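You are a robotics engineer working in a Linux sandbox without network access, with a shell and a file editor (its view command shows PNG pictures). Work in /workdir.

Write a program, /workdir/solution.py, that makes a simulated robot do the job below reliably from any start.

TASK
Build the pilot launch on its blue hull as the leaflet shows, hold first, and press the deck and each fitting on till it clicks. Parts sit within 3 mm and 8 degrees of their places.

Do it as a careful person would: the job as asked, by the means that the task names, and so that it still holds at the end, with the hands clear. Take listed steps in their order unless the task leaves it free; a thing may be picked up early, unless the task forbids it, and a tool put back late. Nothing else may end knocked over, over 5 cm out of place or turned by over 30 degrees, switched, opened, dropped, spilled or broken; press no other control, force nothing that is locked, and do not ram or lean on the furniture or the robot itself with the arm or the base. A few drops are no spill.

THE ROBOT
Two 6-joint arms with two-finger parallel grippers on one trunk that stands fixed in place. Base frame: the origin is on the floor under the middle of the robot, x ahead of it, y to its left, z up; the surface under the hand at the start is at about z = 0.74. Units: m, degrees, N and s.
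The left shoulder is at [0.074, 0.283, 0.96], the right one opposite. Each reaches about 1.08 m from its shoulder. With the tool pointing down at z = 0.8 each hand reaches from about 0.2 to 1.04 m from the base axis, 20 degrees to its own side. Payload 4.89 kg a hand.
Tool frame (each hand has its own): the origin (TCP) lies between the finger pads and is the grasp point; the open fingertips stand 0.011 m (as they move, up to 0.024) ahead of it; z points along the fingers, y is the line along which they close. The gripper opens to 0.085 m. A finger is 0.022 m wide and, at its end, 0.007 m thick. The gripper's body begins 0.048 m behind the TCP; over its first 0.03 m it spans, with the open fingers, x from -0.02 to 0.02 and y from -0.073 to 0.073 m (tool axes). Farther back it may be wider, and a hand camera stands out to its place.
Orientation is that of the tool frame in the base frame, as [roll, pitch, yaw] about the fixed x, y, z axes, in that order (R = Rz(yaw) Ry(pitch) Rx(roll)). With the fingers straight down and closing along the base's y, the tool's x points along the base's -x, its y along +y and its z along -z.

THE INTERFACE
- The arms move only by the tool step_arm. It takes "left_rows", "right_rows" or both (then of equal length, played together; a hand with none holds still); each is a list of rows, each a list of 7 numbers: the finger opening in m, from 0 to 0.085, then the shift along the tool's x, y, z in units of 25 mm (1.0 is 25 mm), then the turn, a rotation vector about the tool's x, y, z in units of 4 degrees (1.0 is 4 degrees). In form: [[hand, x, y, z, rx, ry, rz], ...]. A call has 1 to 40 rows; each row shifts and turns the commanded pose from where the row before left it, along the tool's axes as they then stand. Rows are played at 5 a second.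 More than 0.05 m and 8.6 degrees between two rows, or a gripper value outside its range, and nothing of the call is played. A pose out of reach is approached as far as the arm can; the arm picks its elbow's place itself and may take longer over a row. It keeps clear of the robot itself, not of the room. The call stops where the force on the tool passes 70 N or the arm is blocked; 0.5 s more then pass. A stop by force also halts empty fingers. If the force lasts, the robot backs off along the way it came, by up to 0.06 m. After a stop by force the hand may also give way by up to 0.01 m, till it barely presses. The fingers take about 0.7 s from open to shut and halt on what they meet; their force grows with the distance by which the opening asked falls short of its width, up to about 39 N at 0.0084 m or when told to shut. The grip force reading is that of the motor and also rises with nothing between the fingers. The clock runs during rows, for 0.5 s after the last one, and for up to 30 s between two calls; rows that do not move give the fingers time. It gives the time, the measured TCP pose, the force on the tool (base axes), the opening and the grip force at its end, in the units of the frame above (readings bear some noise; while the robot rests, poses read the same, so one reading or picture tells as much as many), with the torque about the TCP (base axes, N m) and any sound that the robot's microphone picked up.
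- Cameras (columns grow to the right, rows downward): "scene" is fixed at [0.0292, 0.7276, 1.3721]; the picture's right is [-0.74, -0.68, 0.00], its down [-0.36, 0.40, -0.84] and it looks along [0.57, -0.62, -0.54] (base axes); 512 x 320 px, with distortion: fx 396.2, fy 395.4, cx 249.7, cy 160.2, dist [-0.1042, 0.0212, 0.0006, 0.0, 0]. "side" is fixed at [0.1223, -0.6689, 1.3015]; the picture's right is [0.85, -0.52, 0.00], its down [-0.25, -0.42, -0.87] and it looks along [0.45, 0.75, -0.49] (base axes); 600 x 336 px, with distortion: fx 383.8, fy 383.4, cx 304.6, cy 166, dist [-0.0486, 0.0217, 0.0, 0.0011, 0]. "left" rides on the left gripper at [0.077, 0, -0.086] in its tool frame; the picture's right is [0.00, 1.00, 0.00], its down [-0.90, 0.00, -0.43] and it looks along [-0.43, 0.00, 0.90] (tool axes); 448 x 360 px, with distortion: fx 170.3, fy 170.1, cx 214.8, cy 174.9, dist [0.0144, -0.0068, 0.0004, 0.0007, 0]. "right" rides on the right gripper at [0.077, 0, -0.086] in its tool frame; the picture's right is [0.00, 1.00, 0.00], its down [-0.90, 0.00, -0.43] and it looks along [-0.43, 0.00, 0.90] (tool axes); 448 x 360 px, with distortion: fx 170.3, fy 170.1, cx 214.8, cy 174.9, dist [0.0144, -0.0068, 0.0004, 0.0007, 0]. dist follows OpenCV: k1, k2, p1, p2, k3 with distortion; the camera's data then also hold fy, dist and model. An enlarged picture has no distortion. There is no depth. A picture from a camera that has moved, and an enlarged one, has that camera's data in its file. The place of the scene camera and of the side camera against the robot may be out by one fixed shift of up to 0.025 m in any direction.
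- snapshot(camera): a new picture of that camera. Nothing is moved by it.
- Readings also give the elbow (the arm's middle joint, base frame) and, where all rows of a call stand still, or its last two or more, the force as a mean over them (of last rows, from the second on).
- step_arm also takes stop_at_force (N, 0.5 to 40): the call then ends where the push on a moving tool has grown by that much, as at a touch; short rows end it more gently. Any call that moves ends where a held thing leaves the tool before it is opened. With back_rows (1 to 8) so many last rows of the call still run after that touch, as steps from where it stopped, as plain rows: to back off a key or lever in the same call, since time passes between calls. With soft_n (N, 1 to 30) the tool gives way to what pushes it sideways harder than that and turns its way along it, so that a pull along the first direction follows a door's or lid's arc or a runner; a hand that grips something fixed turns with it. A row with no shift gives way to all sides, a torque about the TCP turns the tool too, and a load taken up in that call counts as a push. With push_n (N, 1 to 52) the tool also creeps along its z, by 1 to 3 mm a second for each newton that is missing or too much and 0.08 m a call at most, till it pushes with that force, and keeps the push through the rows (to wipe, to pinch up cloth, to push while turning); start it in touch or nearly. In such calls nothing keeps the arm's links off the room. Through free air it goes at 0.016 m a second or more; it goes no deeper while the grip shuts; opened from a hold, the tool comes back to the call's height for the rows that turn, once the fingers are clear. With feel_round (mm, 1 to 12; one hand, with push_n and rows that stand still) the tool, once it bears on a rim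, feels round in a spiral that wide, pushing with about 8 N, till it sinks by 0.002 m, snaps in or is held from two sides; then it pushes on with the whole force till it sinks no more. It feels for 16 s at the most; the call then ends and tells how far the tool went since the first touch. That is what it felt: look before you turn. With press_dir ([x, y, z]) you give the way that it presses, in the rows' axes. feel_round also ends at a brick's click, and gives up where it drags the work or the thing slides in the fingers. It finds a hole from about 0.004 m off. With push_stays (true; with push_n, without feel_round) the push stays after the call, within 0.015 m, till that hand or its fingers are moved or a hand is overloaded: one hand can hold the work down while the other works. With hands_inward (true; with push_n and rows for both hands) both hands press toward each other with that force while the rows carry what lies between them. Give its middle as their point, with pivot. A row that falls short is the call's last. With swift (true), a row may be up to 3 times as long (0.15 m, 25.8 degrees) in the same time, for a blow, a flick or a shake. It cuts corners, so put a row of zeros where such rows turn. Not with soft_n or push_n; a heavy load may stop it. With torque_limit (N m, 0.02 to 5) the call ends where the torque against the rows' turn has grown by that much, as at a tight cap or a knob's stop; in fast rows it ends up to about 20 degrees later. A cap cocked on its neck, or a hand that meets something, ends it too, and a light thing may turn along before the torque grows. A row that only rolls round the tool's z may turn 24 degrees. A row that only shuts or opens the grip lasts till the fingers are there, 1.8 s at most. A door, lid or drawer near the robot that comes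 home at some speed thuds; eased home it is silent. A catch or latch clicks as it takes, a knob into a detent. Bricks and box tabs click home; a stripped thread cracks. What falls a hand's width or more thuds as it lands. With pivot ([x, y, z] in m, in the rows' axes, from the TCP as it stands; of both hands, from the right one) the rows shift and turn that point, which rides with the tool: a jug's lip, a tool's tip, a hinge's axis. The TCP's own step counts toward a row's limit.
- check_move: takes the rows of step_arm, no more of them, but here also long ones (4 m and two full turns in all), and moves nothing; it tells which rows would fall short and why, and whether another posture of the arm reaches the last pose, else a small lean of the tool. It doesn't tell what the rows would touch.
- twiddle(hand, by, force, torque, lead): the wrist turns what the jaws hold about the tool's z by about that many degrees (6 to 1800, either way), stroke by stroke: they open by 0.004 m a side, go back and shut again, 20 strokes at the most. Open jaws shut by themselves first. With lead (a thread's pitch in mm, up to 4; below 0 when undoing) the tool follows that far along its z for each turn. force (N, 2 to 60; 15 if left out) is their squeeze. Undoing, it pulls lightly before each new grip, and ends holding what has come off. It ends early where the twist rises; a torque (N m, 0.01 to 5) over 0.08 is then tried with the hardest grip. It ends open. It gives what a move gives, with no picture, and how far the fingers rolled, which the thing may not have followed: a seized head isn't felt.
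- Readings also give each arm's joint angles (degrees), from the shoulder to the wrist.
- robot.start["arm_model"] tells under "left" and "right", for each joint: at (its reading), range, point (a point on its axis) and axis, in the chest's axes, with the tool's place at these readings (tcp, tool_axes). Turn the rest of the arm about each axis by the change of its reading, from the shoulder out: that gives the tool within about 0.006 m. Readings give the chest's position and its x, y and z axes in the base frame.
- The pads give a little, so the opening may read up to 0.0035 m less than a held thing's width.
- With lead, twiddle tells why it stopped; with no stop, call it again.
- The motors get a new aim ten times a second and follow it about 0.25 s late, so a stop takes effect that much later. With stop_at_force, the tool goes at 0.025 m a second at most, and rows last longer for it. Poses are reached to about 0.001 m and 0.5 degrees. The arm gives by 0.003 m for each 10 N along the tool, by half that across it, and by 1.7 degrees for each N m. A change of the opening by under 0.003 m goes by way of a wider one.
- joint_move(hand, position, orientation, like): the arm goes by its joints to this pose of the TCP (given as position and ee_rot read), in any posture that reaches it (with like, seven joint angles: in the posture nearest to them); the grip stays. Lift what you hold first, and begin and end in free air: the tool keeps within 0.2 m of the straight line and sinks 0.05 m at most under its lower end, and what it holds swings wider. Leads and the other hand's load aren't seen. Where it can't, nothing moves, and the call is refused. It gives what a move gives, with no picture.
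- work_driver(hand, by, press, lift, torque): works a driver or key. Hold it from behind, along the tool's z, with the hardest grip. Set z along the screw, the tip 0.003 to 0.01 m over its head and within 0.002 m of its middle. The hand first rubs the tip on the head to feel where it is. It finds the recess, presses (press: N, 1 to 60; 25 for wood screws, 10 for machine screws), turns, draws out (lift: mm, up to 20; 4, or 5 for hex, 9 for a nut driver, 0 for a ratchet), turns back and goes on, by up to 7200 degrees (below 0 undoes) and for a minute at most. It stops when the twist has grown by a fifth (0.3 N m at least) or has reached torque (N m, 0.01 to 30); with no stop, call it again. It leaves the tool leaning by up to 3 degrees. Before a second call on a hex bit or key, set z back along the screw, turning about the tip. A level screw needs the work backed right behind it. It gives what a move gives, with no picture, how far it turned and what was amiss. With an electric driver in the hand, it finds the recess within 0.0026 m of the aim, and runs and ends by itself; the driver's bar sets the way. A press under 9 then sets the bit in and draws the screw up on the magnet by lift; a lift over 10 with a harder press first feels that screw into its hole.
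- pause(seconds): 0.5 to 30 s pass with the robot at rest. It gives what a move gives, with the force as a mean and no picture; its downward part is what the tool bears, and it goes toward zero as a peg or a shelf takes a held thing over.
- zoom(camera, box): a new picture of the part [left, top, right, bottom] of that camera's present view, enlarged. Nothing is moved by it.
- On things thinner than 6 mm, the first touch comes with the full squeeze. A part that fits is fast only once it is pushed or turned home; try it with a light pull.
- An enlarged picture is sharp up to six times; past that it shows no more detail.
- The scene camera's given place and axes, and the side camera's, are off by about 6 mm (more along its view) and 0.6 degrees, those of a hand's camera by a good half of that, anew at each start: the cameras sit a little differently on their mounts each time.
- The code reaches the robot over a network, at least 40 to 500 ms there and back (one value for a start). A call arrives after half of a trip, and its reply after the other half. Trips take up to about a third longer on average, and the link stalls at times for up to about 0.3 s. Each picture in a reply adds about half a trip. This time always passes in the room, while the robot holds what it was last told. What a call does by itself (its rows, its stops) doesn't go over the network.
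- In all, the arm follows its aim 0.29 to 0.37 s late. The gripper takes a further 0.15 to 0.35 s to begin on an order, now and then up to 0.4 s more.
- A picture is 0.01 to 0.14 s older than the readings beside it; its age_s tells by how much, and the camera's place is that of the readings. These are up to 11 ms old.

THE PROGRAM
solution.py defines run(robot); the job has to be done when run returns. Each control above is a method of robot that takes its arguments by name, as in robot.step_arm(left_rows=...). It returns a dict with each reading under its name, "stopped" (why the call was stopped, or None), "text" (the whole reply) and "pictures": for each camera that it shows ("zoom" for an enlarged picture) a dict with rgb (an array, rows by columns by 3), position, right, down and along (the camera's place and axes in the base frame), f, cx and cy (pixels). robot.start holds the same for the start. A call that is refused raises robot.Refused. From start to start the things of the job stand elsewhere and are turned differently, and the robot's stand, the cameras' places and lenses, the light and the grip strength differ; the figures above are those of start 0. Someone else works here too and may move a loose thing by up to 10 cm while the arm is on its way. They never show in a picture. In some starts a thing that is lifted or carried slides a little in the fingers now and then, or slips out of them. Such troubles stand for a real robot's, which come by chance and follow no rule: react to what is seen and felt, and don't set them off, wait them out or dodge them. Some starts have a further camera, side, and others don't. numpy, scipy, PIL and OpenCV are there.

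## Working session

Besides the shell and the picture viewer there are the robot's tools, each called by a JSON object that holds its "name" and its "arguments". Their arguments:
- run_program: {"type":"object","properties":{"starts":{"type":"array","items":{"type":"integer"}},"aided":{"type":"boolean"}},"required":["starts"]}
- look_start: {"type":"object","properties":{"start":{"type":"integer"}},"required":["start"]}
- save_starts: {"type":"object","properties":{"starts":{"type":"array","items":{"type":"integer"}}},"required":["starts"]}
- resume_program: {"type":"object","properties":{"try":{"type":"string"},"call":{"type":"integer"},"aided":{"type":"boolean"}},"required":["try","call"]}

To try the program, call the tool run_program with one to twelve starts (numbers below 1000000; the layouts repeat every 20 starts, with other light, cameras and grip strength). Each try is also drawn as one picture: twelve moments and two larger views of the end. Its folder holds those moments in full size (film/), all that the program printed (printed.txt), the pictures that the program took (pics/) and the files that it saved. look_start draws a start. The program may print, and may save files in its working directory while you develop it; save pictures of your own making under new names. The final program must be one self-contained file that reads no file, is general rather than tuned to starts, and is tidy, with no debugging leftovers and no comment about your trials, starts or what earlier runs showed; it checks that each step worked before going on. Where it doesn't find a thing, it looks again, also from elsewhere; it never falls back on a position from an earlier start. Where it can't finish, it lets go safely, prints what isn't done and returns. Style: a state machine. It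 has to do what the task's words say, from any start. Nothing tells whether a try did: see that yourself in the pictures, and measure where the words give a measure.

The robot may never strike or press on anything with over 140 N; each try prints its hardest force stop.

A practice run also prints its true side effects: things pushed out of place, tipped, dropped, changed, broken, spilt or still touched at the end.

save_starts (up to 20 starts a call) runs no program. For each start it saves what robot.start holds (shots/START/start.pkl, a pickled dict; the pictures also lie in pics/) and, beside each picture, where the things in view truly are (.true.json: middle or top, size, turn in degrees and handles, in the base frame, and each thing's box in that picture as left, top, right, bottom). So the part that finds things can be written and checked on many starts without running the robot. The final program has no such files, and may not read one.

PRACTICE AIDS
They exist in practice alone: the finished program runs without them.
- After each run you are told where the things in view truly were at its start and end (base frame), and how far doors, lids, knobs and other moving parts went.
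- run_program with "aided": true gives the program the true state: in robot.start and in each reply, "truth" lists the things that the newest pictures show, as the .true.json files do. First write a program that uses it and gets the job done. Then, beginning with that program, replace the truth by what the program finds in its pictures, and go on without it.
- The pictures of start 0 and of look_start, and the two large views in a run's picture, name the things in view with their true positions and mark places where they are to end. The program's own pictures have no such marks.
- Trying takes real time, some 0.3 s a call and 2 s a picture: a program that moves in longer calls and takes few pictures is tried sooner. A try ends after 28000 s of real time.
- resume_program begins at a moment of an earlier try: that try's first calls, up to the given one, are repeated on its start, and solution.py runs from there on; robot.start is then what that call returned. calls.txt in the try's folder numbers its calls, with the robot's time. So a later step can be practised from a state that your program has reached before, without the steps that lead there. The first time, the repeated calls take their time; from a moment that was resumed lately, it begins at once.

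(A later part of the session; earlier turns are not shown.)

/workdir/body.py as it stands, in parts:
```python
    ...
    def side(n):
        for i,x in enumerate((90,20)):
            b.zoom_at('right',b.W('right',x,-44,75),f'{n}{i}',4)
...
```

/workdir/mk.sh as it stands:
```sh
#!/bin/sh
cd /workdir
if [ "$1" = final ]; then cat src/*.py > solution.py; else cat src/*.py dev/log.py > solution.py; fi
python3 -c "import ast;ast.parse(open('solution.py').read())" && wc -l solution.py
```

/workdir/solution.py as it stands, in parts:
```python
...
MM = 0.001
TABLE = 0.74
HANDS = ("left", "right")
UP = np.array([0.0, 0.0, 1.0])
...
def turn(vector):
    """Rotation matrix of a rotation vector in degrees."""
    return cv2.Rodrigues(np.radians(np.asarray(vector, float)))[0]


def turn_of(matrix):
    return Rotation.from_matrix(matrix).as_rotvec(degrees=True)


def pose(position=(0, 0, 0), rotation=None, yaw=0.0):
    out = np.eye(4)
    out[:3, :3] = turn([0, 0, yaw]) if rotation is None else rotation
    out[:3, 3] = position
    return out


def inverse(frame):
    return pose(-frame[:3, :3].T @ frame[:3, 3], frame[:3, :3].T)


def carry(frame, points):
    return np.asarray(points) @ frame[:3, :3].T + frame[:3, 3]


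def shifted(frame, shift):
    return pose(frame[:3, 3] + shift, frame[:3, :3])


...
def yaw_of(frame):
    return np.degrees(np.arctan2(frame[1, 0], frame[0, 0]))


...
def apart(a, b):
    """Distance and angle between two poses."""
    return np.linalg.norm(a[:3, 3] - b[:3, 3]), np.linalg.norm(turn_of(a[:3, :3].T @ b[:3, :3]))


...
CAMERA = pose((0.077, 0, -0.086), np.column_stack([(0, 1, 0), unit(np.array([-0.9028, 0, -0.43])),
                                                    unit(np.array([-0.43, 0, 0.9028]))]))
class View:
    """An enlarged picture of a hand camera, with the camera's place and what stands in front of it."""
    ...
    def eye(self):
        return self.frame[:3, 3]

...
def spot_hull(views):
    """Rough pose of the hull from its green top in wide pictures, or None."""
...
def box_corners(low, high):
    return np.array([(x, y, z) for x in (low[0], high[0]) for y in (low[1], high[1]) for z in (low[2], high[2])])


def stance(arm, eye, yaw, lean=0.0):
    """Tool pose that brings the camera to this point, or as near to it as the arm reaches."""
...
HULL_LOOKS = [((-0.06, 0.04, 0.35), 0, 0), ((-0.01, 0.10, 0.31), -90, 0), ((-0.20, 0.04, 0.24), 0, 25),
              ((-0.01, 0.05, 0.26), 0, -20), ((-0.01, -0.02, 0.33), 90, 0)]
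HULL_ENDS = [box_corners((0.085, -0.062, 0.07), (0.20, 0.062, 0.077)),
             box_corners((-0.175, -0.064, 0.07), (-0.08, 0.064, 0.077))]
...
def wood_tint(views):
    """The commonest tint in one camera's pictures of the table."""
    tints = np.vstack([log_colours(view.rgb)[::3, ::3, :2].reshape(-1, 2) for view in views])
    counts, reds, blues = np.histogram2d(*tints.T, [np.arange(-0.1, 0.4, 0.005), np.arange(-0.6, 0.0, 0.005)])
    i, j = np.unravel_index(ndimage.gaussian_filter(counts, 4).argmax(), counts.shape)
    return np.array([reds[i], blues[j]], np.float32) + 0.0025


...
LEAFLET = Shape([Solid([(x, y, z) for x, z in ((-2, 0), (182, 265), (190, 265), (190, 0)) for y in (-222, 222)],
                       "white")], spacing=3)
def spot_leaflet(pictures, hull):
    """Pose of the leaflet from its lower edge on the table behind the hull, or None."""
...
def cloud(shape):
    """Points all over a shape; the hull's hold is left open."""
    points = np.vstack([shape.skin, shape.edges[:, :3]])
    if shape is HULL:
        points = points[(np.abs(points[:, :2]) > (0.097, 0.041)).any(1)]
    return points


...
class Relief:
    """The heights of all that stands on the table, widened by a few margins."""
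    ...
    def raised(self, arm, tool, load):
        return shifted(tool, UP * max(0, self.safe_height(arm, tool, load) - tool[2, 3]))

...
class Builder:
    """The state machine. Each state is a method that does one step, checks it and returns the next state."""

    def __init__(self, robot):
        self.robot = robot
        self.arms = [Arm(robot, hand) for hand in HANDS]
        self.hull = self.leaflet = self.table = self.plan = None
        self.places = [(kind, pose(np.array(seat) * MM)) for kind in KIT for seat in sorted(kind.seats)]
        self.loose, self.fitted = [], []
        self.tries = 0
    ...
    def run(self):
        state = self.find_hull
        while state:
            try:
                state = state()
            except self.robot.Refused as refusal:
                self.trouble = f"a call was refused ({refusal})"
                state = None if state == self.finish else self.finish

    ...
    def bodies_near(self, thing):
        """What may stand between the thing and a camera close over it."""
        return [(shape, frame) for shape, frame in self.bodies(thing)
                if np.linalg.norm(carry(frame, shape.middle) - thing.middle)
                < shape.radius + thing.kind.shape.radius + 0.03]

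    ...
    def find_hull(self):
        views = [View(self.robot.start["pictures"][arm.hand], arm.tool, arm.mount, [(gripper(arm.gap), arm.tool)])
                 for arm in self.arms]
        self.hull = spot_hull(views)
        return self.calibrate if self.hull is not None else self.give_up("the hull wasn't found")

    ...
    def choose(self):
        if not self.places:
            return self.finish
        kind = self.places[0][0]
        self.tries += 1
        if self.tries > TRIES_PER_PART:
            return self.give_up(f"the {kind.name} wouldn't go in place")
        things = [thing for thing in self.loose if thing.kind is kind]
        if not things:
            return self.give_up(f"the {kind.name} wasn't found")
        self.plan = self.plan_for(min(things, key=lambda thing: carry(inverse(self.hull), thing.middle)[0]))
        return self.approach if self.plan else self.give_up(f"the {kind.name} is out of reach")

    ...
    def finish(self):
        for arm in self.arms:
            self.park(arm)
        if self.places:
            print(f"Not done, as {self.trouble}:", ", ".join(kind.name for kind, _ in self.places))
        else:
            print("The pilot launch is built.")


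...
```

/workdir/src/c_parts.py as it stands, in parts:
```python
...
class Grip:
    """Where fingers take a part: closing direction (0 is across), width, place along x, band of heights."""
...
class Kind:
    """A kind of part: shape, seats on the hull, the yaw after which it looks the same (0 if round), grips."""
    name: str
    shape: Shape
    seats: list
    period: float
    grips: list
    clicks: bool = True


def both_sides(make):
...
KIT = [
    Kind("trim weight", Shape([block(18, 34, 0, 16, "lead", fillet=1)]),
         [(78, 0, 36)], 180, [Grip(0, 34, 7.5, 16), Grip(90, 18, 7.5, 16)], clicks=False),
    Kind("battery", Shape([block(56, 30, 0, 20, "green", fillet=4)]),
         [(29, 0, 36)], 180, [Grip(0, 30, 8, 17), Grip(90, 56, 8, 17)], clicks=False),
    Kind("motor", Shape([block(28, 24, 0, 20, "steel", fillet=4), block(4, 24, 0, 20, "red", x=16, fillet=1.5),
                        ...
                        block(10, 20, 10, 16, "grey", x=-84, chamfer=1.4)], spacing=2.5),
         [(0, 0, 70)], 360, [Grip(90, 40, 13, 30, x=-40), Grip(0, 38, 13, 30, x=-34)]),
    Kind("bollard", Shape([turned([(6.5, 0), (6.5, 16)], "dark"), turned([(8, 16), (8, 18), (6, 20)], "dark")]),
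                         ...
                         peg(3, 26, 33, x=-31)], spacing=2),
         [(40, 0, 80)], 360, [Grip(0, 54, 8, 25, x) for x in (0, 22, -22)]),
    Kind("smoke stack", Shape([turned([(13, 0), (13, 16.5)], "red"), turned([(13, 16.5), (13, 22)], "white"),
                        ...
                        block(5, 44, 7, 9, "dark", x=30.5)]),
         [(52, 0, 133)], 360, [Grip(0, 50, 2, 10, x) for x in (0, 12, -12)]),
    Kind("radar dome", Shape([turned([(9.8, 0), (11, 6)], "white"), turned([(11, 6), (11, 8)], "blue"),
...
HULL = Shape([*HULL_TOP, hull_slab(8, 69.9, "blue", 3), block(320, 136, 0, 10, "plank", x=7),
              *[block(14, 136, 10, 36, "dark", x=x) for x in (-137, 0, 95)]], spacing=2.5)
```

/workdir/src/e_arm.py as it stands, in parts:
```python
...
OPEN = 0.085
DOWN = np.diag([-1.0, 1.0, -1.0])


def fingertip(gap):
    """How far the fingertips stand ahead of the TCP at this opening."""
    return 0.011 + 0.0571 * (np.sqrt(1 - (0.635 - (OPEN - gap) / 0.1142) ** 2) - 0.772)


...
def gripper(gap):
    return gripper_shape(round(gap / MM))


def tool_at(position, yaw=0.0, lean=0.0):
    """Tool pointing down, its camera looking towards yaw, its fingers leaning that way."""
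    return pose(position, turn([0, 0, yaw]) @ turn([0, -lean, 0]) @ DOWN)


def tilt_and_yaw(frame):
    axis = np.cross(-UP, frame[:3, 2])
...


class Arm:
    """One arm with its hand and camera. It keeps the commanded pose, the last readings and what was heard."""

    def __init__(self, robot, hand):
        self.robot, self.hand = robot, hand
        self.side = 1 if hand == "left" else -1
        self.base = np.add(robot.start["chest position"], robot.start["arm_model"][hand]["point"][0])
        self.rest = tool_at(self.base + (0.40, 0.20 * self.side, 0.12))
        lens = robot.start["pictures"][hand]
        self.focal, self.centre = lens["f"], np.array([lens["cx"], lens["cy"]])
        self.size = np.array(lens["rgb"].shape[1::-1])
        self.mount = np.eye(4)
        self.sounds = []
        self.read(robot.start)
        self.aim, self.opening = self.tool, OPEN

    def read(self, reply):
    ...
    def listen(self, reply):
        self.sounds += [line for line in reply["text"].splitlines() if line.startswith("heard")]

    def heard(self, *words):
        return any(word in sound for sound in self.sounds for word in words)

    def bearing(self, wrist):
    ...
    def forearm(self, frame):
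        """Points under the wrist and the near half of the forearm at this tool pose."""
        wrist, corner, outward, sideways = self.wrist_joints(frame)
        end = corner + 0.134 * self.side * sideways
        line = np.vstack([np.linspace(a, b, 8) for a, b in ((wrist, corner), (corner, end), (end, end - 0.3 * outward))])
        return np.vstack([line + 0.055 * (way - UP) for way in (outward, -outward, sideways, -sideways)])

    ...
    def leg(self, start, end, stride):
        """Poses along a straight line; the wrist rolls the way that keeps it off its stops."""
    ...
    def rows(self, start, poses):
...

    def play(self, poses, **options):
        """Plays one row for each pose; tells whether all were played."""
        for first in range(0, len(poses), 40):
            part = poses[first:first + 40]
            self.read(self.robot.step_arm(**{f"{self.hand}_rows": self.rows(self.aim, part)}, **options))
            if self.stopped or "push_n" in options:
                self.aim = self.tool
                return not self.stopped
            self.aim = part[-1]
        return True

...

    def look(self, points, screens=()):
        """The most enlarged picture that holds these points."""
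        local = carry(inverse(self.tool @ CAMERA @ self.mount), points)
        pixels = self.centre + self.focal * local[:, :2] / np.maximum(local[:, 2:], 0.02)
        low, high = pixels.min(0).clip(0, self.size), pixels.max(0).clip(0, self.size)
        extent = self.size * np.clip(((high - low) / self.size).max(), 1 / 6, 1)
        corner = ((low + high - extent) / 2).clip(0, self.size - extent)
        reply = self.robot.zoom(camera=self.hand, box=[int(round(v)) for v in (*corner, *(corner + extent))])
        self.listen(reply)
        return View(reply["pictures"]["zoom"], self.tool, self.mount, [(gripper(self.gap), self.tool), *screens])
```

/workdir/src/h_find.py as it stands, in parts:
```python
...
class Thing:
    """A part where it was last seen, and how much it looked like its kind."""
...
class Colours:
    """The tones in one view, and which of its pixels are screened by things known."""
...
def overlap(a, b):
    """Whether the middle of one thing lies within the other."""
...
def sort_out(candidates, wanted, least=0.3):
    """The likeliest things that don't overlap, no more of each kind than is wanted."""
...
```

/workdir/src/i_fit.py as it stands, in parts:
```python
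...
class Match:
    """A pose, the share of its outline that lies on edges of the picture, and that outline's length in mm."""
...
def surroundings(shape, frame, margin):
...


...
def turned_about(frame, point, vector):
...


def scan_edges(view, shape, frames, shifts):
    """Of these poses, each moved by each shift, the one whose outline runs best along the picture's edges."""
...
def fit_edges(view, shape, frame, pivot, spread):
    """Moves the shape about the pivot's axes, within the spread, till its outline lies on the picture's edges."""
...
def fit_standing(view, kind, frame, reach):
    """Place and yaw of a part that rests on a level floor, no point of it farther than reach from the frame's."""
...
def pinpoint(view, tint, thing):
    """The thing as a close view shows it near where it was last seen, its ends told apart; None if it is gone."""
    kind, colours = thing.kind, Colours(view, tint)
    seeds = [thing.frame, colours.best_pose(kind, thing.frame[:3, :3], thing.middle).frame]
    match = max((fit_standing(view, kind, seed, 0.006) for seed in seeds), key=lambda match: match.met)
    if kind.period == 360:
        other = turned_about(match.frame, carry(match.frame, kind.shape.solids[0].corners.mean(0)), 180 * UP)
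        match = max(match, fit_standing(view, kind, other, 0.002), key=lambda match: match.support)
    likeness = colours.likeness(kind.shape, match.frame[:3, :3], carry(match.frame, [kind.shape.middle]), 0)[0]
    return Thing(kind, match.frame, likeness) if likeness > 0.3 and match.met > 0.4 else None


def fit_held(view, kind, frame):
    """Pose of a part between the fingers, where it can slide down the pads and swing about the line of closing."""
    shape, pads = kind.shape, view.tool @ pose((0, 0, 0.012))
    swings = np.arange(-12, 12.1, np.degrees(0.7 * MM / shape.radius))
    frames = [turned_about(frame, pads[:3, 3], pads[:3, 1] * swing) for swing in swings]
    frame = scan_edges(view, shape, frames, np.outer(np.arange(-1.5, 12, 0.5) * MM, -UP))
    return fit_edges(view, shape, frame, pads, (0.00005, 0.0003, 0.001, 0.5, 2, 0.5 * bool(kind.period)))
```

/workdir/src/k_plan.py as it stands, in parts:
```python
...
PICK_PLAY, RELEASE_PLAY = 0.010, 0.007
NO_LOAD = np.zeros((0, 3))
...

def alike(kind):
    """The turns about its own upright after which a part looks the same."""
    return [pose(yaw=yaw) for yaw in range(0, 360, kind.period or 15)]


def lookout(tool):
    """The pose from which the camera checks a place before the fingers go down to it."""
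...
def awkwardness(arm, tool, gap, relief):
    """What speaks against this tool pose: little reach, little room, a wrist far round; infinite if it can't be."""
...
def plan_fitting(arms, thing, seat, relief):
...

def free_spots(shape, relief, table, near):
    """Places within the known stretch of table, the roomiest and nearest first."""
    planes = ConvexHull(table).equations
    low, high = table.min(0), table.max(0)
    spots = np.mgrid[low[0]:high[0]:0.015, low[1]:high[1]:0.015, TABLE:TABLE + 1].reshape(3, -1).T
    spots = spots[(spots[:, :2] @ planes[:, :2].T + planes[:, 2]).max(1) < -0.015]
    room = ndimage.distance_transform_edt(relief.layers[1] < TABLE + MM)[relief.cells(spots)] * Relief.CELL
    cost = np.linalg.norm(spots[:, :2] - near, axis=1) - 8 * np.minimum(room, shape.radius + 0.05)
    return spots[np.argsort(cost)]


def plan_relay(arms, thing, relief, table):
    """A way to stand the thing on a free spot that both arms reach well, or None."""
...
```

View /workdir/pics/m.png

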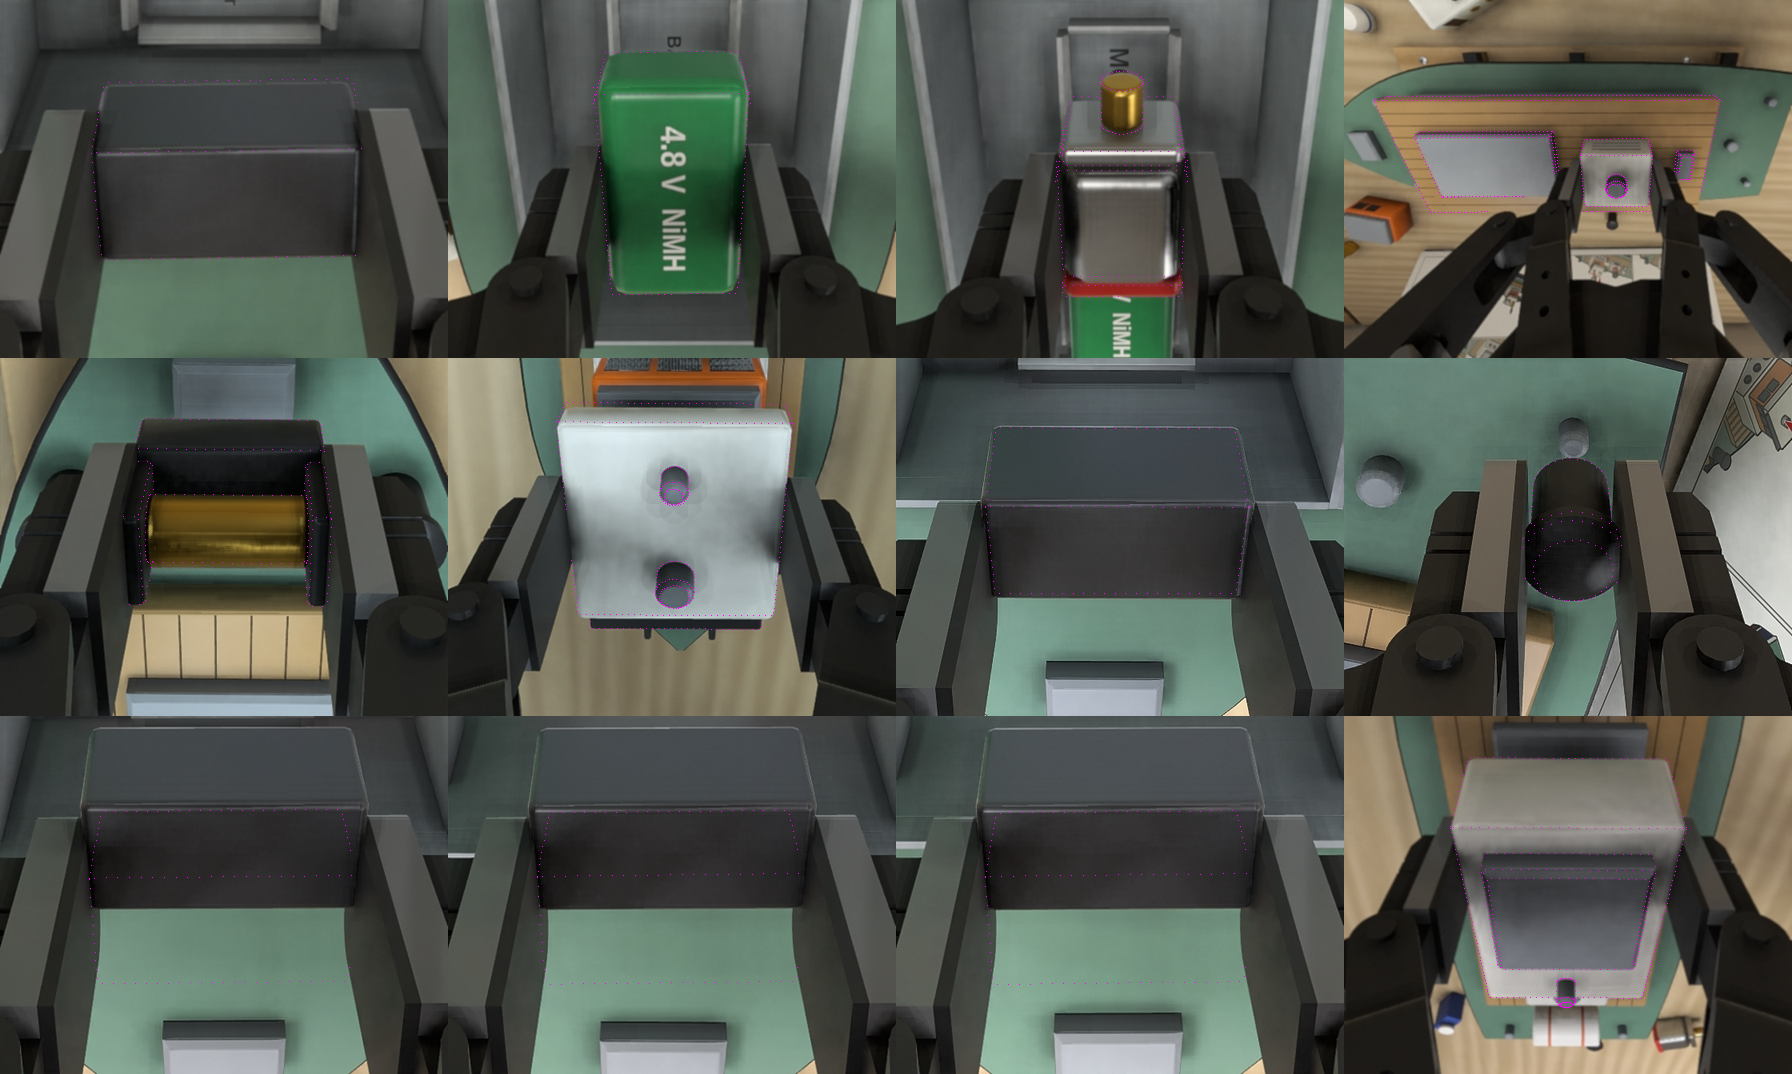

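```bash
cd /workdir && python3 - <<'EOF'
import re
p='src/e_arm.py';s=open(p).read()
s=s.replace('''DOWN = np.diag([-1.0, 1.0, -1.0])
''','''DOWN = np.diag([-1.0, 1.0, -1.0])
STIFFNESS = np.array([6700.0, 6700.0, 2300.0])
''')
s=s.replace('''It keeps the commanded pose, the last readings and what was heard."""''','''It keeps the commanded pose, the last readings and a tally of clicks."""''')
s=s.replace('''        self.mount = np.eye(4)
        self.sounds = []
''','''        self.mount, self.tint = np.eye(4), None
        self.clicks = self.pops = 0
''')
s=s.replace('''        self.sounds += [line for line in reply["text"].splitlines() if line.startswith("heard")]

    def heard(self, *words):
        return any(word in sound for sound in self.sounds for word in words)
''','''        sounds = str(reply.get("heard"))
        self.clicks += sounds.count("snap")
        self.pops += sounds.count("pop")
''')
s=s.replace('''        line = np.vstack([np.linspace(a, b, 8) for a, b in ((wrist, corner), (corner, end), (end, end - 0.3 * outward))])
''','''        joints = [wrist, corner, end, end - 0.3 * outward]
        line = np.vstack([np.linspace(a, b, 8) for a, b in zip(joints, joints[1:])])
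''')
a=s.index('    def play(self');b=s.index('    def look(self')
s=s[:a]+'''    def trim(self):
        """Goes by the measured pose from here on. A turn within the wrist's play is left as it is."""
        within_play = apart(self.aim, self.tool)[1] < 0.5
        self.aim = pose(self.tool[:3, 3], (self.aim if within_play else self.tool)[:3, :3])

    def play(self, poses, **options):
        """Plays one row for each pose; tells whether all were played."""
        for first in range(0, len(poses), 40):
            part = poses[first:first + 40]
            self.read(self.robot.step_arm(**{f"{self.hand}_rows": self.rows(self.aim, part)}, **options))
            self.aim = part[-1]
            if self.stopped:
                self.trim()
                return False
        return True

    def path(self, targets, stride):
        poses = [self.aim]
        for target in targets:
            poses += self.leg(poses[-1], target, stride)
        return poses[1:]

    def follow(self, poses):
        """Goes along these poses through free air and comes to rest; tells whether it arrived."""
        arrived = self.play(poses + poses[-1:] * 2)
        distance, angle = apart(self.tool, self.aim)
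        self.trim()
        return arrived and distance < 0.012 and angle < 4

    def move(self, target, stride=0.045):
        return self.follow(self.path([target], stride))

    def rise(self, height):
        return self.move(shifted(self.aim, height * UP), 0.012)

    def lower(self, target, heights, stride, force):
        """Comes down through these heights over the target; tells whether it got there without meeting this force."""
        self.trim()
        poses = self.path([shifted(target, height * UP) for height in heights], stride)
        return self.play(poses + poses[-1:], stop_at_force=force)

    def bear(self, force):
        """One small step towards bearing down with this force, giving way to a clear push from the side."""
        excess = self.force - force * UP
        excess[:2] *= np.linalg.norm(excess[:2]) > 1.5
        self.play([shifted(self.aim, (excess / STIFFNESS).clip(-MM, 3 * MM if force < 1 else MM))] * 3)

    def feel_round(self, force):
        down = [float(v) for v in -UP @ self.tool[:3, :3]]
        self.play([self.aim] * 8, push_n=force, press_dir=down, feel_round=3)
        self.aim = self.tool

    def set_fingers(self, opening):
        self.opening = float(np.clip(opening, 0, OPEN))
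        self.play([self.aim] * 2)

'''+s[b:]
open(p,'w').write(s)

p='src/i_fit.py';s=open(p).read()
s=s.replace('''    frame = scan_edges(view, shape, frames, np.outer(np.arange(-1.5, 12, 0.5) * MM, -UP))
    return fit_edges(view, shape, frame, pads, (0.00005, 0.0003, 0.001, 0.5, 2, 0.5 * bool(kind.period)))
''','''    seed = scan_edges(view, shape, frames, np.outer(np.arange(-1.5, 12, 0.5) * MM, -UP))
    match = fit_edges(view, shape, seed, pads, (0.00005, 0.0003, 0.001, 0.5, 2, 0.5 * bool(kind.period)))
    swing = turn_of(match.frame[:3, :3] @ frame[:3, :3].T) @ pads[:3, 1]
    if abs(np.radians(swing)) * shape.radius < 2 * MM:
        swing = 0.0
    frame = turned_about(frame, pads[:3, 3], pads[:3, 1] * swing)
    slide = (carry(match.frame, shape.middle) - carry(frame, shape.middle))[2]
    return Match(shifted(frame, slide * UP), match.met, match.length)
''')
open(p,'w').write(s)

p='src/c_parts.py';s=open(p).read()
s=s.replace('''    """A kind of part: shape, seats on the hull, the yaw after which it looks the same (0 if round), grips."""''',
'''    """A kind of part: shape, seats on the hull, the yaw after which it looks the same (0 if round), grips.

    A part that carries others has a ledge: the x, opening and height at which fingertips can still press on it.
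    """''')
s=s.replace('''    clicks: bool = True
''','''    clicks: bool = True
    ledge: tuple = None
''')
s=s.replace("[Grip(90, 40, 13, 30, x=-40), Grip(0, 38, 13, 30, x=-34)]),","[Grip(90, 40, 13, 30, x=-40), Grip(0, 38, 13, 30, x=-34)], ledge=(-66, 54, 10)),")
s=s.replace("[Grip(0, 54, 8, 25, x) for x in (0, 22, -22)]),","[Grip(0, 54, 8, 25, x) for x in (0, 22, -22)], ledge=(-36, 30, 26)),")
s=s.replace("[Grip(0, 50, 2, 10, x) for x in (0, 12, -12)]),","[Grip(0, 50, 2, 10, x) for x in (0, 12, -12)], ledge=(6, 32, 10)),")
open(p,'w').write(s)

p='src/k_plan.py';s=open(p).read()
s=s.replace('''def alike(kind):''','''def hold_once_shut(hold, tool, frame):
    """The hold on a part that stood at this pose as the fingers shut; their pads centre and square it."""
    shift = carry(frame, hold[:3, 3]) - tool[:3, 3]
    shift -= tool[:3, 1] * (shift @ tool[:3, 1])
    return inverse(shifted(tool @ inverse(hold), shift)) @ tool


def alike(kind):''')
s=s.replace('''def free_spots(''','''def plan_pressing(arms, thing, relief):
    """The arm, tool pose and opening with which fingertips best press on a fitted part, or None."""
    x, gap, height = np.multiply(thing.kind.ledge or (0, 0, thing.kind.shape.high[2] / MM), MM)
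    tools = [thing.frame @ tool_at((x, 0, height + fingertip(gap)), yaw) for yaw in (0, 180)]
    cost, arm, tool = min(((awkwardness(arm, shifted(tool, 0.004 * UP), gap, relief), arm, tool)
                           for arm in arms for tool in tools), key=lambda option: option[0])
    return (arm, tool, gap) if cost < np.inf else None


def free_spots(''')
open(p,'w').write(s)
EOF
cat > src/z_main.py <<'EOF'


# ---------------------------------------------------------------- the job

STATIONS = [(0.14, 0.12), (-0.15, 0.12), (-0.15, 0.36), (0.14, 0.36)]
HIGH_LOOKS = [(0.55, 0.10, 0.48), (0.70, 0.25, 0.42), (0.45, 0.30, 0.48)]
TRIES_PER_PART = 14
SEATED = 2.5 * MM


class Builder:
    """The state machine. Each state is a method that does one step, checks it and returns the next state."""

    def __init__(self, robot):
        self.robot = robot
        self.arms = [Arm(robot, hand) for hand in HANDS]
        self.places = [(kind, pose(np.array(seat) * MM)) for kind in KIT for seat in sorted(kind.seats)]
        self.high_looks = list(HIGH_LOOKS)
        self.hull = self.leaflet = self.table = self.plan = self.trouble = None
        self.albums, self.wides, self.tiles = [], [], []
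        self.sightings, self.loose, self.fitted = [], [], []
        self.to_search, self.to_press = [], []
        self.holding = False
        self.tries = self.clicks_before = self.latched_before = 0

    def run(self):
        state = self.find_hull
        while state:
            try:
                state = state()
            except self.robot.Refused as refusal:
                state = self.report if self.trouble else self.give_up(f"a call was refused ({refusal})")

    # What is known of the table and the boat

    def fixtures(self):
        return [(shape, frame) for shape, frame in ((HULL, self.hull), (LEAFLET, self.leaflet)) if frame is not None]

    def bodies(self, without=None):
        things = [thing for thing in self.loose + self.fitted if thing is not without]
        return self.fixtures() + [(thing.kind.shape, thing.frame) for thing in things]

    def bodies_near(self, thing):
        """What may stand between the thing and a camera close over it."""
        return [(shape, frame) for shape, frame in self.bodies(thing)
                if np.linalg.norm(carry(frame, shape.middle) - thing.middle)
                < shape.radius + thing.kind.shape.radius + 0.03]

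    def revise(self, gone=(), seen=()):
        """Strikes out and adds sightings, and settles anew which of them are the parts still to be fitted."""
        self.sightings = [thing for thing in self.sightings if thing not in gone] + list(seen)
        self.loose = sort_out(self.sightings, [kind for kind, _ in self.places[self.holding:]])

    def sightings_at(self, *things):
        return [other for other in self.sightings if any(overlap(thing, other) for thing in things)]

    def candidates(self, arm, view):
        colours = Colours(view, arm.tint)
        kinds = dict.fromkeys(kind for kind, _ in self.places)
        return [thing for kind in kinds for thing in colours.candidates(kind, TABLE) if thing.likeness > 0.3]

    def clicks(self):
        return sum(arm.clicks for arm in self.arms)

    def latched(self):
        """How many catches hold, going by the clicks and pops that were heard."""
        return sum(arm.clicks - arm.pops for arm in self.arms)

    def open_catches(self):
        return sum(thing.kind.clicks for thing in self.fitted) - self.latched()

    def height_over_goal(self):
        return self.plan.arm.tool[2, 3] - (self.plan.goal @ self.plan.hold)[2, 3]

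    def is_home(self):
        if self.plan.thing.kind.clicks:
            return self.latched() > self.latched_before and self.height_over_goal() < 3 * SEATED
        return self.height_over_goal() < SEATED and self.plan.arm.force[2] > 1

    def has_lost_part(self):
        arm = self.plan.arm
        return "left the tool" in str(arm.stopped) or arm.gap < 0.5 * self.plan.grip.width * MM

    # Moves that several states share

    def travel(self, arm, target, load=NO_LOAD):
        """Takes the hand over everything to the target, or to a safe height above it; tells whether it arrived."""
        for other in self.arms:
            if other is not arm and not self.park(other):
                return False
        relief = Relief(self.bodies())
        route = relief.route(arm, relief.raised(arm, target, load), load, 0.025 if len(load) else 0.04)
        return route is not None and arm.follow(route)

    def park(self, arm):
        if apart(arm.tool, arm.rest)[0] < 0.03:
            return True
        route = Relief(self.bodies()).route(arm, arm.rest, NO_LOAD, 0.04) if self.fixtures() else None
        return arm.follow(route or arm.path([arm.rest], 0.04))

    def look_round(self, arm, middle):
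        """Four overlapping pictures of the table round this point."""
        screens = self.fixtures() + [(thing.kind.shape, thing.frame) for thing in self.fitted]
        return [arm.look(middle + (x, y, 0) + box_corners((-0.11, -0.09, 0), (0.11, 0.09, 0)), screens)
                for x in (-0.075, 0.075) for y in (-0.06, 0.06)]

    def measure_standing(self, reach):
        arm, thing = self.plan.arm, self.plan.thing
        view = arm.look(surroundings(thing.kind.shape, thing.frame, 0.006))
        return fit_standing(view, thing.kind, thing.frame, reach)

    def come_down(self, arm, target, force):
        """Lowers the tool towards the target and a little beyond, ever more slowly, till it meets this force."""
        for height, stride in ((0.022, 0.005), (0.012, 0.0015)):
            if arm.tool[2, 3] - target[2, 3] > height + 0.002 and not arm.lower(target, [height], stride, force + 2):
                return
        arm.lower(target, [0.009, -0.002], 0.0007, force)

    def ease_in(self, forces):
        """Bears down with one force after the other till the part is home; tells whether it is."""
        for force in forces:
            if self.is_home() or self.has_lost_part() or self.height_over_goal() < -2 * SEATED:
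                break
            self.plan.arm.bear(force)
        return self.is_home()

    def let_go(self):
        plan, arm = self.plan, self.plan.arm
        if np.linalg.norm(arm.force) > 2:
            arm.bear(0.5)
        arm.set_fingers(plan.grip.width * MM + RELEASE_PLAY)
        arm.trim()
        arm.rise(plan.thing.kind.shape.high[2] + 0.02)
        self.holding = False

    def restart_search(self):
        self.to_search = [self.hull[:3, 3] + (x, side * y, 0) for side in (1, -1) for x, y in STATIONS]

    def give_up(self, trouble):
        self.trouble = trouble
        return self.put_back if self.holding else self.withdraw

    # States: finding hull and parts

    def find_hull(self):
        pictures = self.robot.start["pictures"]
        self.hull = spot_hull([View(pictures[arm.hand], arm.tool, arm.mount, [(gripper(arm.gap), arm.tool)])
                               for arm in self.arms])
        return self.look_for_hull if self.hull is None else self.tour

    def look_for_hull(self):
        if not self.high_looks:
            return self.give_up("the hull wasn't found")
        (x, y, z), views, self.hull = self.high_looks.pop(0), [], None
        for arm, other in (self.arms, self.arms[::-1]):
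            self.park(other)
            arm.move(stance(arm, np.array([x, arm.side * y, TABLE + z]), 0, 15))
            views.append(arm.look(box_corners((0.3, -0.8, TABLE), (1.2, 0.8, TABLE))))
        self.hull = spot_hull(views)
        return self.look_for_hull if self.hull is None else self.tour

    def tour(self):
        """Each hand takes pictures of the hull from all sides, and of its half of the table."""
        self.albums, self.wides, self.tiles = [], [], []
        for arm, other in (self.arms, self.arms[::-1]):
            if not self.park(other):
                return self.give_up(f"the {other.hand} arm is blocked")
            album, wides, mirror = [], [], np.array([1, arm.side, 1])
            for offset, yaw, lean in HULL_LOOKS:
                arm.move(stance(arm, self.hull[:3, 3] + mirror * offset, arm.side * yaw, lean))
                album += [arm.look(carry(self.hull, end)) for end in HULL_ENDS]
            for station in STATIONS:
                middle = self.hull[:3, 3] + mirror * (*station, 0)
                arm.move(stance(arm, middle + mirror * (0, -0.04, 0.40), 90 * arm.side))
                wides.append(arm.look(middle + box_corners((-0.19, -0.16, 0), (0.19, 0.16, 0))))
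                self.tiles += [(arm, view) for view in self.look_round(arm, middle)]
            arm.tint = wood_tint(wides)
            self.albums.append(album + wides)
            self.wides += [(arm, view) for view in wides]
        return self.measure_hull

    def measure_hull(self):
        hull, mounts, met = calibrate(self.albums, self.hull)
        if met < 0.6:
            return self.look_for_hull
        self.hull = hull
        for arm, mount in zip(self.arms, mounts):
            arm.mount = mount
        return self.survey

    def survey(self):
        for arm, view in self.wides + self.tiles:
            view.frame, view.screens[1:] = view.tool @ CAMERA @ arm.mount, self.fixtures()
        self.leaflet = spot_leaflet([Colours(view, arm.tint) for arm, view in self.wides], self.hull)
        for arm, view in self.tiles:
            view.screens[1:] = self.fixtures()
            self.sightings += self.candidates(arm, view)
        self.revise()
        self.table = np.array([*carry(self.hull, HULL.corners)[:, :2], *[thing.middle[:2] for thing in self.loose]])
        self.restart_search()
        return self.choose

    def search(self):
        if not self.to_search:
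            return self.give_up(f"the {self.places[0][0].name} wasn't found")
        middle = self.to_search.pop(0)
        arm = self.arms[int(middle[1] < 0)]
        arm.opening = OPEN
        if self.travel(arm, stance(arm, middle + (-0.04, 0, 0.40), 0)):
            self.revise(seen=[thing for view in self.look_round(arm, middle) for thing in self.candidates(arm, view)])
        return self.choose

    # States: taking a part

    def choose(self):
        if not self.places:
            return self.withdraw
        kind = self.places[0][0]
        things = [thing for thing in self.loose if thing.kind is kind]
        if not things:
            return self.search
        self.tries += 1
        if self.tries > TRIES_PER_PART:
            return self.give_up(f"the {kind.name} wouldn't go in place")
        for thing in sorted(things, key=lambda thing: carry(inverse(self.hull), thing.middle)[0]):
            self.plan = self.plan_for(thing)
            if self.plan:
                return self.approach
        return self.give_up(f"the {kind.name} is out of reach")

    def plan_for(self, thing):
        relief = Relief(self.bodies(thing))
        return (plan_fitting(self.arms, thing, self.hull @ self.places[0][1], relief)
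                or plan_relay(self.arms, thing, relief, self.table))

    def approach(self):
        """Goes over the part and looks whether, and exactly where, it is there."""
        arm, thing = self.plan.arm, self.plan.thing
        pick = thing.frame @ self.plan.hold
        arm.opening = self.plan.grip.width * MM + PICK_PLAY
        if not self.travel(arm, lookout(pick)):
            return self.choose
        view = arm.look(surroundings(thing.kind.shape, thing.frame, 0.015), self.bodies_near(thing))
        seen = pinpoint(view, arm.tint, thing)
        if seen is None:
            self.revise(gone=[other for other in self.sightings_at(thing) if other.kind is thing.kind])
            self.to_search.insert(0, np.append(thing.middle[:2], TABLE))
            return self.search
        self.revise(self.sightings_at(thing, seen), [seen])
        self.plan = self.plan_for(seen)
        if not self.plan or self.plan.arm is not arm:
            return self.choose
        distance, angle = apart(pick, seen.frame @ self.plan.hold)
        return self.reach_down if distance < 0.012 and angle < 16 else self.choose

    def reach_down(self):
        """Brings the open fingers round the part and looks whether it stands between them."""
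        plan, arm, thing = self.plan, self.plan.arm, self.plan.thing
        pick, clear = thing.frame @ plan.hold, thing.kind.shape.high[2] + 0.004
        arm.opening = plan.grip.width * MM + PICK_PLAY
        if arm.move(shifted(pick, clear * UP), 0.02) and arm.lower(pick, [clear - 0.005, 0], 0.004, 4):
            match = self.measure_standing(0.004)
            distance, angle = apart(match.frame @ plan.hold, arm.tool)
            if match.met > 0.42 and distance < 0.003 and angle < 5:
                thing.frame = match.frame
                return self.grasp
        arm.rise(clear + 0.01)
        return self.choose

    def grasp(self):
        plan, arm, thing = self.plan, self.plan.arm, self.plan.thing
        arm.set_fingers(0)
        if abs(arm.gap - plan.grip.width * MM) > 0.004:
            self.let_go()
            return self.choose
        match = self.measure_standing(0.0015)
        plan.hold = hold_once_shut(plan.hold, arm.tool, match.frame if match.met > 0.5 else thing.frame)
        self.holding = True
        self.revise(gone=[thing])
        return self.carry_over

    def carry_over(self):
        plan = self.plan
        load = carry(inverse(plan.hold), cloud(plan.thing.kind.shape))
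        arrived = self.travel(plan.arm, plan.goal @ plan.hold, load)
        if self.has_lost_part():
            return self.lose_part
        if arrived:
            return self.check_hold
        return self.put_back if plan.final else self.set_down

    def check_hold(self):
        """Looks how the part sits in the fingers after the journey."""
        plan, arm, kind = self.plan, self.plan.arm, self.plan.thing.kind
        frame = arm.tool @ inverse(plan.hold)
        match = fit_held(arm.look(surroundings(kind.shape, frame, 0.008)), kind, frame)
        if match.met > 0.45:
            plan.hold = inverse(match.frame) @ arm.tool
        elif plan.final:
            return self.put_back
        return self.insert if plan.final else self.set_down

    def put_back(self):
        """Takes the part back to where it stood, to be taken afresh."""
        self.plan.goal, self.plan.final = self.plan.thing.frame, False
        self.tries += 2
        return self.carry_over

    def set_down(self):
        plan, arm = self.plan, self.plan.arm
        goal = plan.goal @ plan.hold
        if np.linalg.norm((goal - arm.tool)[:2, 3]) > 0.015:
            goal[:2, 3] = arm.tool[:2, 3]
        self.come_down(arm, goal, 2.5)
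        thing = Thing(plan.thing.kind, goal @ inverse(plan.hold))
        self.let_go()
        self.revise(seen=[thing])
        return self.withdraw if self.trouble else self.choose

    def lose_part(self):
        arm = self.plan.arm
        self.holding = False
        self.to_search.insert(0, np.append(arm.tool[:2, 3], TABLE))
        arm.rise(0.04)
        return self.withdraw if self.trouble else self.search

    # States: fitting a part

    def insert(self):
        plan, arm = self.plan, self.plan.arm
        self.clicks_before, self.latched_before = self.clicks(), self.latched()
        self.come_down(arm, plan.goal @ plan.hold, 2.5)
        return self.after_pressing(np.linspace(3, 7, 12), self.feel_in)

    def feel_in(self):
        """Feels for the seat where the part has come down on its rim."""
        if self.height_over_goal() > SEATED:
            self.plan.arm.feel_round(8)
        return self.after_pressing((4, 5, 6), self.reseat)

    def reseat(self):
        """Lets a part that is nearly home right itself on its seat, then takes it again and presses harder."""
        arm = self.plan.arm
        if self.height_over_goal() > 2 * SEATED:
            return self.back_off
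        arm.bear(0.5)
        arm.set_fingers(self.plan.grip.width * MM + RELEASE_PLAY)
        arm.set_fingers(0)
        return self.after_pressing(np.linspace(3, 16, 14), self.back_off)

    def after_pressing(self, forces, otherwise):
        """Bears down with these forces at the most, and picks the state that follows."""
        if self.ease_in(forces) or (self.clicks() > self.clicks_before and self.height_over_goal() < SEATED):
            return self.release
        return self.lose_part if self.has_lost_part() else otherwise

    def back_off(self):
        self.plan.arm.trim()
        self.plan.arm.rise(0.02)
        return self.put_back

    def release(self):
        self.let_go()
        return self.book if self.plan.thing.kind.clicks else self.inspect

    def inspect(self):
        """Looks whether a part that doesn't click lies in its cradle."""
        arm, thing = self.plan.arm, Thing(self.plan.thing.kind, self.plan.goal)
        yaw = tilt_and_yaw(arm.tool)[1]
        self.travel(arm, stance(arm, thing.middle + turn([0, 0, yaw]) @ (-0.035, 0, 0.18), yaw))
        match = fit_standing(arm.look(surroundings(thing.kind.shape, thing.frame, 0.01)), thing.kind, thing.frame, MM)
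        return self.book if match.met > 0.35 else self.lose_part

    def book(self):
        """Counts the part as fitted, and notes what carries it in case a catch has popped."""
        last = Thing(self.plan.thing.kind, self.plan.goal)
        self.fitted.append(last)
        self.places.pop(0)
        self.tries = 0
        self.revise()
        self.restart_search()
        self.to_press = 2 * [thing for thing in self.fitted if thing.kind.clicks and carries(thing, last)]
        return self.check_catches

    def check_catches(self):
        return self.press_again if self.open_catches() > 0 and self.to_press else self.choose

    def press_again(self):
        """Presses with the fingertips on a part whose catch may have popped."""
        pressing = plan_pressing(self.arms, self.to_press.pop(0), Relief(self.bodies()))
        if pressing:
            arm, tool, arm.opening = pressing
            if self.travel(arm, tool):
                self.come_down(arm, tool, 2.5)
                for force in np.linspace(3, 7, 8):
                    if self.open_catches() > 0:
                        arm.bear(force)
                arm.trim()
                arm.rise(0.03)
        return self.check_catches

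    # States: the end

    def withdraw(self):
        for arm in self.arms:
            self.park(arm)
        return self.report

    def report(self):
        if self.places:
            print(f"Not done, as {self.trouble}:", ", ".join(kind.name for kind, _ in self.places))
        elif self.open_catches() > 0:
            print("Not done: every part is in place, but a catch has popped and wouldn't click again.")
        else:
            print("The pilot launch is built.")


def run(robot):
    Builder(robot).run()
EOF
cat >> src/h_find.py <<'EOF'


def carries(thing, other):
    """Whether the other stands on this thing, on something that this thing carries, or is this thing."""
    shape, foot = thing.kind.shape, carry(inverse(thing.frame), other.frame[:3, 3])
    return foot[2] > -MM and ((shape.low < foot) & (foot < shape.high))[:2].all()
EOF
sed -i 's/return Thing(kind, match.frame, likeness) if likeness > 0.3 and match.met > 0.4 else None/return Thing(kind, match.frame) if likeness > 0.3 and match.met > 0.4 else None/' src/i_fit.py
cat > dev/log.py <<'EOF'


import pickle as _pickle, traceback as _tb, time as _time
_T=[0.0]
_ev=open('events.txt','w')
def _say(*a):
    _ev.write(' '.join(str(x) for x in a)+'\n');_ev.flush()
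def _r(v,n=1):return '['+' '.join('%.*f'%(n,x) for x in v)+']'
class _Logged:
    def __init__(s,robot):
        s._r=robot;s.start=robot.start;s.Refused=robot.Refused;s.n=0
        s._f=open('log.pkl','wb');_pickle.dump(('start',{},dict(robot.start)),s._f)
    def __getattr__(s,name):
        def call(**kw):
            s.n+=1
            try:r=getattr(s._r,name)(**kw)
            except s._r.Refused as e:
                _pickle.dump((name,kw,('refused',str(e))),s._f);s._f.flush();print('REFUSED',name,e);raise
            d=dict(r)
            if name not in('zoom','snapshot'):d.pop('pictures',None)
            _pickle.dump((name,kw,d),s._f);s._f.flush();_T[0]=r.get('time_s',_T[0])
            if name=='step_arm':
                h='left' if 'left_rows' in kw else 'right';o={k:v for k,v in kw.items() if not k.endswith('rows') and k!='press_dir'}
                x=[l[:90] for l in r['text'].split('\n') if not l.startswith(('left_','right_','chest','time_s',h+' joints'))]
                _say('     #%d'%s.n,h[0],len(kw[h+'_rows']),o,_r(np.array(r[h+'_position'])*1e3),'F',_r(r.get(h+'_mean force') or r[h+'_contact_force']),'gap %.1f'%(r[h+'_finger_gap']*1e3),*x)
            elif r.get('heard'):_say('     heard in picture:',r['heard'])
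            return r
        return call
_fits=open('fits.pkl','wb');_B=[None,''];_depth=[0]
def _wrap_fit(name):
    f=globals()[name]
    def g(view,kind,frame,*a,**k):
        m=f(view,kind,frame,*a,**k)
        if _depth[0]:return m
        d=inverse(view.tool)@m.frame@inverse(frame)@view.tool
        c=carry(frame,kind.shape.middle);dm=(carry(m.frame,kind.shape.middle)-c)@view.tool[:3,:3]
        _say('    ',name,kind.name,'d',_r(dm*1e3,1),_r(turn_of(d[:3,:3])),'met %.2f'%m.met)
        _dump(name,view,kind,frame,(m.frame,m.met));return m
    globals()[name]=g
def _dump(name,view,kind,frame,out):
    a=_B[0].plan.arm
    _pickle.dump(dict(state=_B[1],fn=name,kind=kind.name,frame=frame,out=out,n=_B[0].robot.n,tool=view.tool,cam=view.frame,gap=a.gap,tint=a.tint,hand=a.hand),_fits);_fits.flush()
for _n in('fit_standing','fit_held'):_wrap_fit(_n)
_pin=pinpoint
def pinpoint(view,tint,thing,*a,**k):
    _depth[0]+=1;out=_pin(view,tint,thing,*a,**k);_depth[0]-=1
    _dump('pinpoint',view,thing.kind,thing.frame,out and (out.frame,1))
    _say('     pinpoint','GONE' if out is None else 'moved %.1f mm %.0f deg'%(apart(thing.frame,out.frame)[0]*1e3,apart(thing.frame,out.frame)[1]));return out
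_cal=calibrate
def calibrate(*a):
    out=_cal(*a);_say('     hull',_r(out[0][:3,3],4),'%.2f'%yaw_of(out[0]),'met %.2f'%out[2]);_pickle.dump(out,open('cal.pkl','wb'));return out
_states=open('states.pkl','wb')
def _step(self,state):
    name=state.__name__;_B[:]=self,name;p=self.plan;t=''
    if name=='approach':
        T=p.thing.frame@p.hold;t='%s %s at %s like %.2f cost %.1f lean %.0f grip %d/%d final %s'%(p.thing.kind.name,p.arm.hand,_r(p.thing.middle,3),p.thing.likeness,p.cost,np.linalg.norm(tilt_and_yaw(T)[0]),p.grip.angle,p.grip.x,p.final)
    if name in('insert','set_down'):t='goal '+_r((p.goal@p.hold)[:3,3]*1e3)
    if name=='press_again':t=self.to_press[0].kind.name
    if name=='choose' and not self.fitted and not self.tries:_say('     found %d, least like %.2f'%(len(self.loose),min(x.likeness for x in self.loose)))
    _say('%.0fs #%d'%(_T[0],self.robot.n),name,t)
    _pickle.dump(dict(n=self.robot.n,state=name,hull=self.hull,leaflet=self.leaflet,table=self.table,tints=[a.tint for a in self.arms],loose=[(x.kind.name,x.frame,x.likeness) for x in self.loose],fitted=[(x.kind.name,x.frame) for x in self.fitted]),_states);_states.flush()
    if name=='lose_part':
        for c in('scene','side'):
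            try:self.robot.snapshot(camera=c)
            except Exception:pass
    if name=='withdraw' and self.hull is not None and not self.holding:_closing(self)
    return state()
def _closing(self):
    arm=self.arms[0];arm.opening=OPEN;ims=[]
    for off,yaw,lean in(((-0.22,0,0.30),0,20),((0,0.0,0.42),0,0)):
        self.travel(arm,stance(arm,self.hull[:3,3]+off,yaw,lean) if lean==0 else tool_at(self.hull[:3,3]+(-0.13,0,0.27),180,-15))
        ims.append(arm.look(carry(self.hull,box_corners((-.17,-.06,.05),(.2,.06,.17)))).rgb[:,:,::-1])
    cv2.imwrite('end.png',np.hstack(ims))
def _loop(self):
    state=self.find_hull
    while state:
        try:state=_step(self,state)
        except self.robot.Refused as refusal:
            state=self.report if self.trouble else self.give_up(f"a call was refused ({refusal})")
Builder.run=_loop
_run=run
def run(robot):
    try:_run(_Logged(robot))
    except Exception:print(_tb.format_exc());_say(_tb.format_exc())
    print('sim %.0f s, cpu %.0f s'%(_T[0],_time.process_time()))
EOF
./mk.sh; python3 -m pyflakes solution.py 2>&1 | head; df -h /workdir | tail -1; du -sh runs/012_start0
```

```text
1711 solution.py
python3.13: No module named pyflakes
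/dev/vda        252G  2.5G   79G   4% /
101M	runs/012_start0
```

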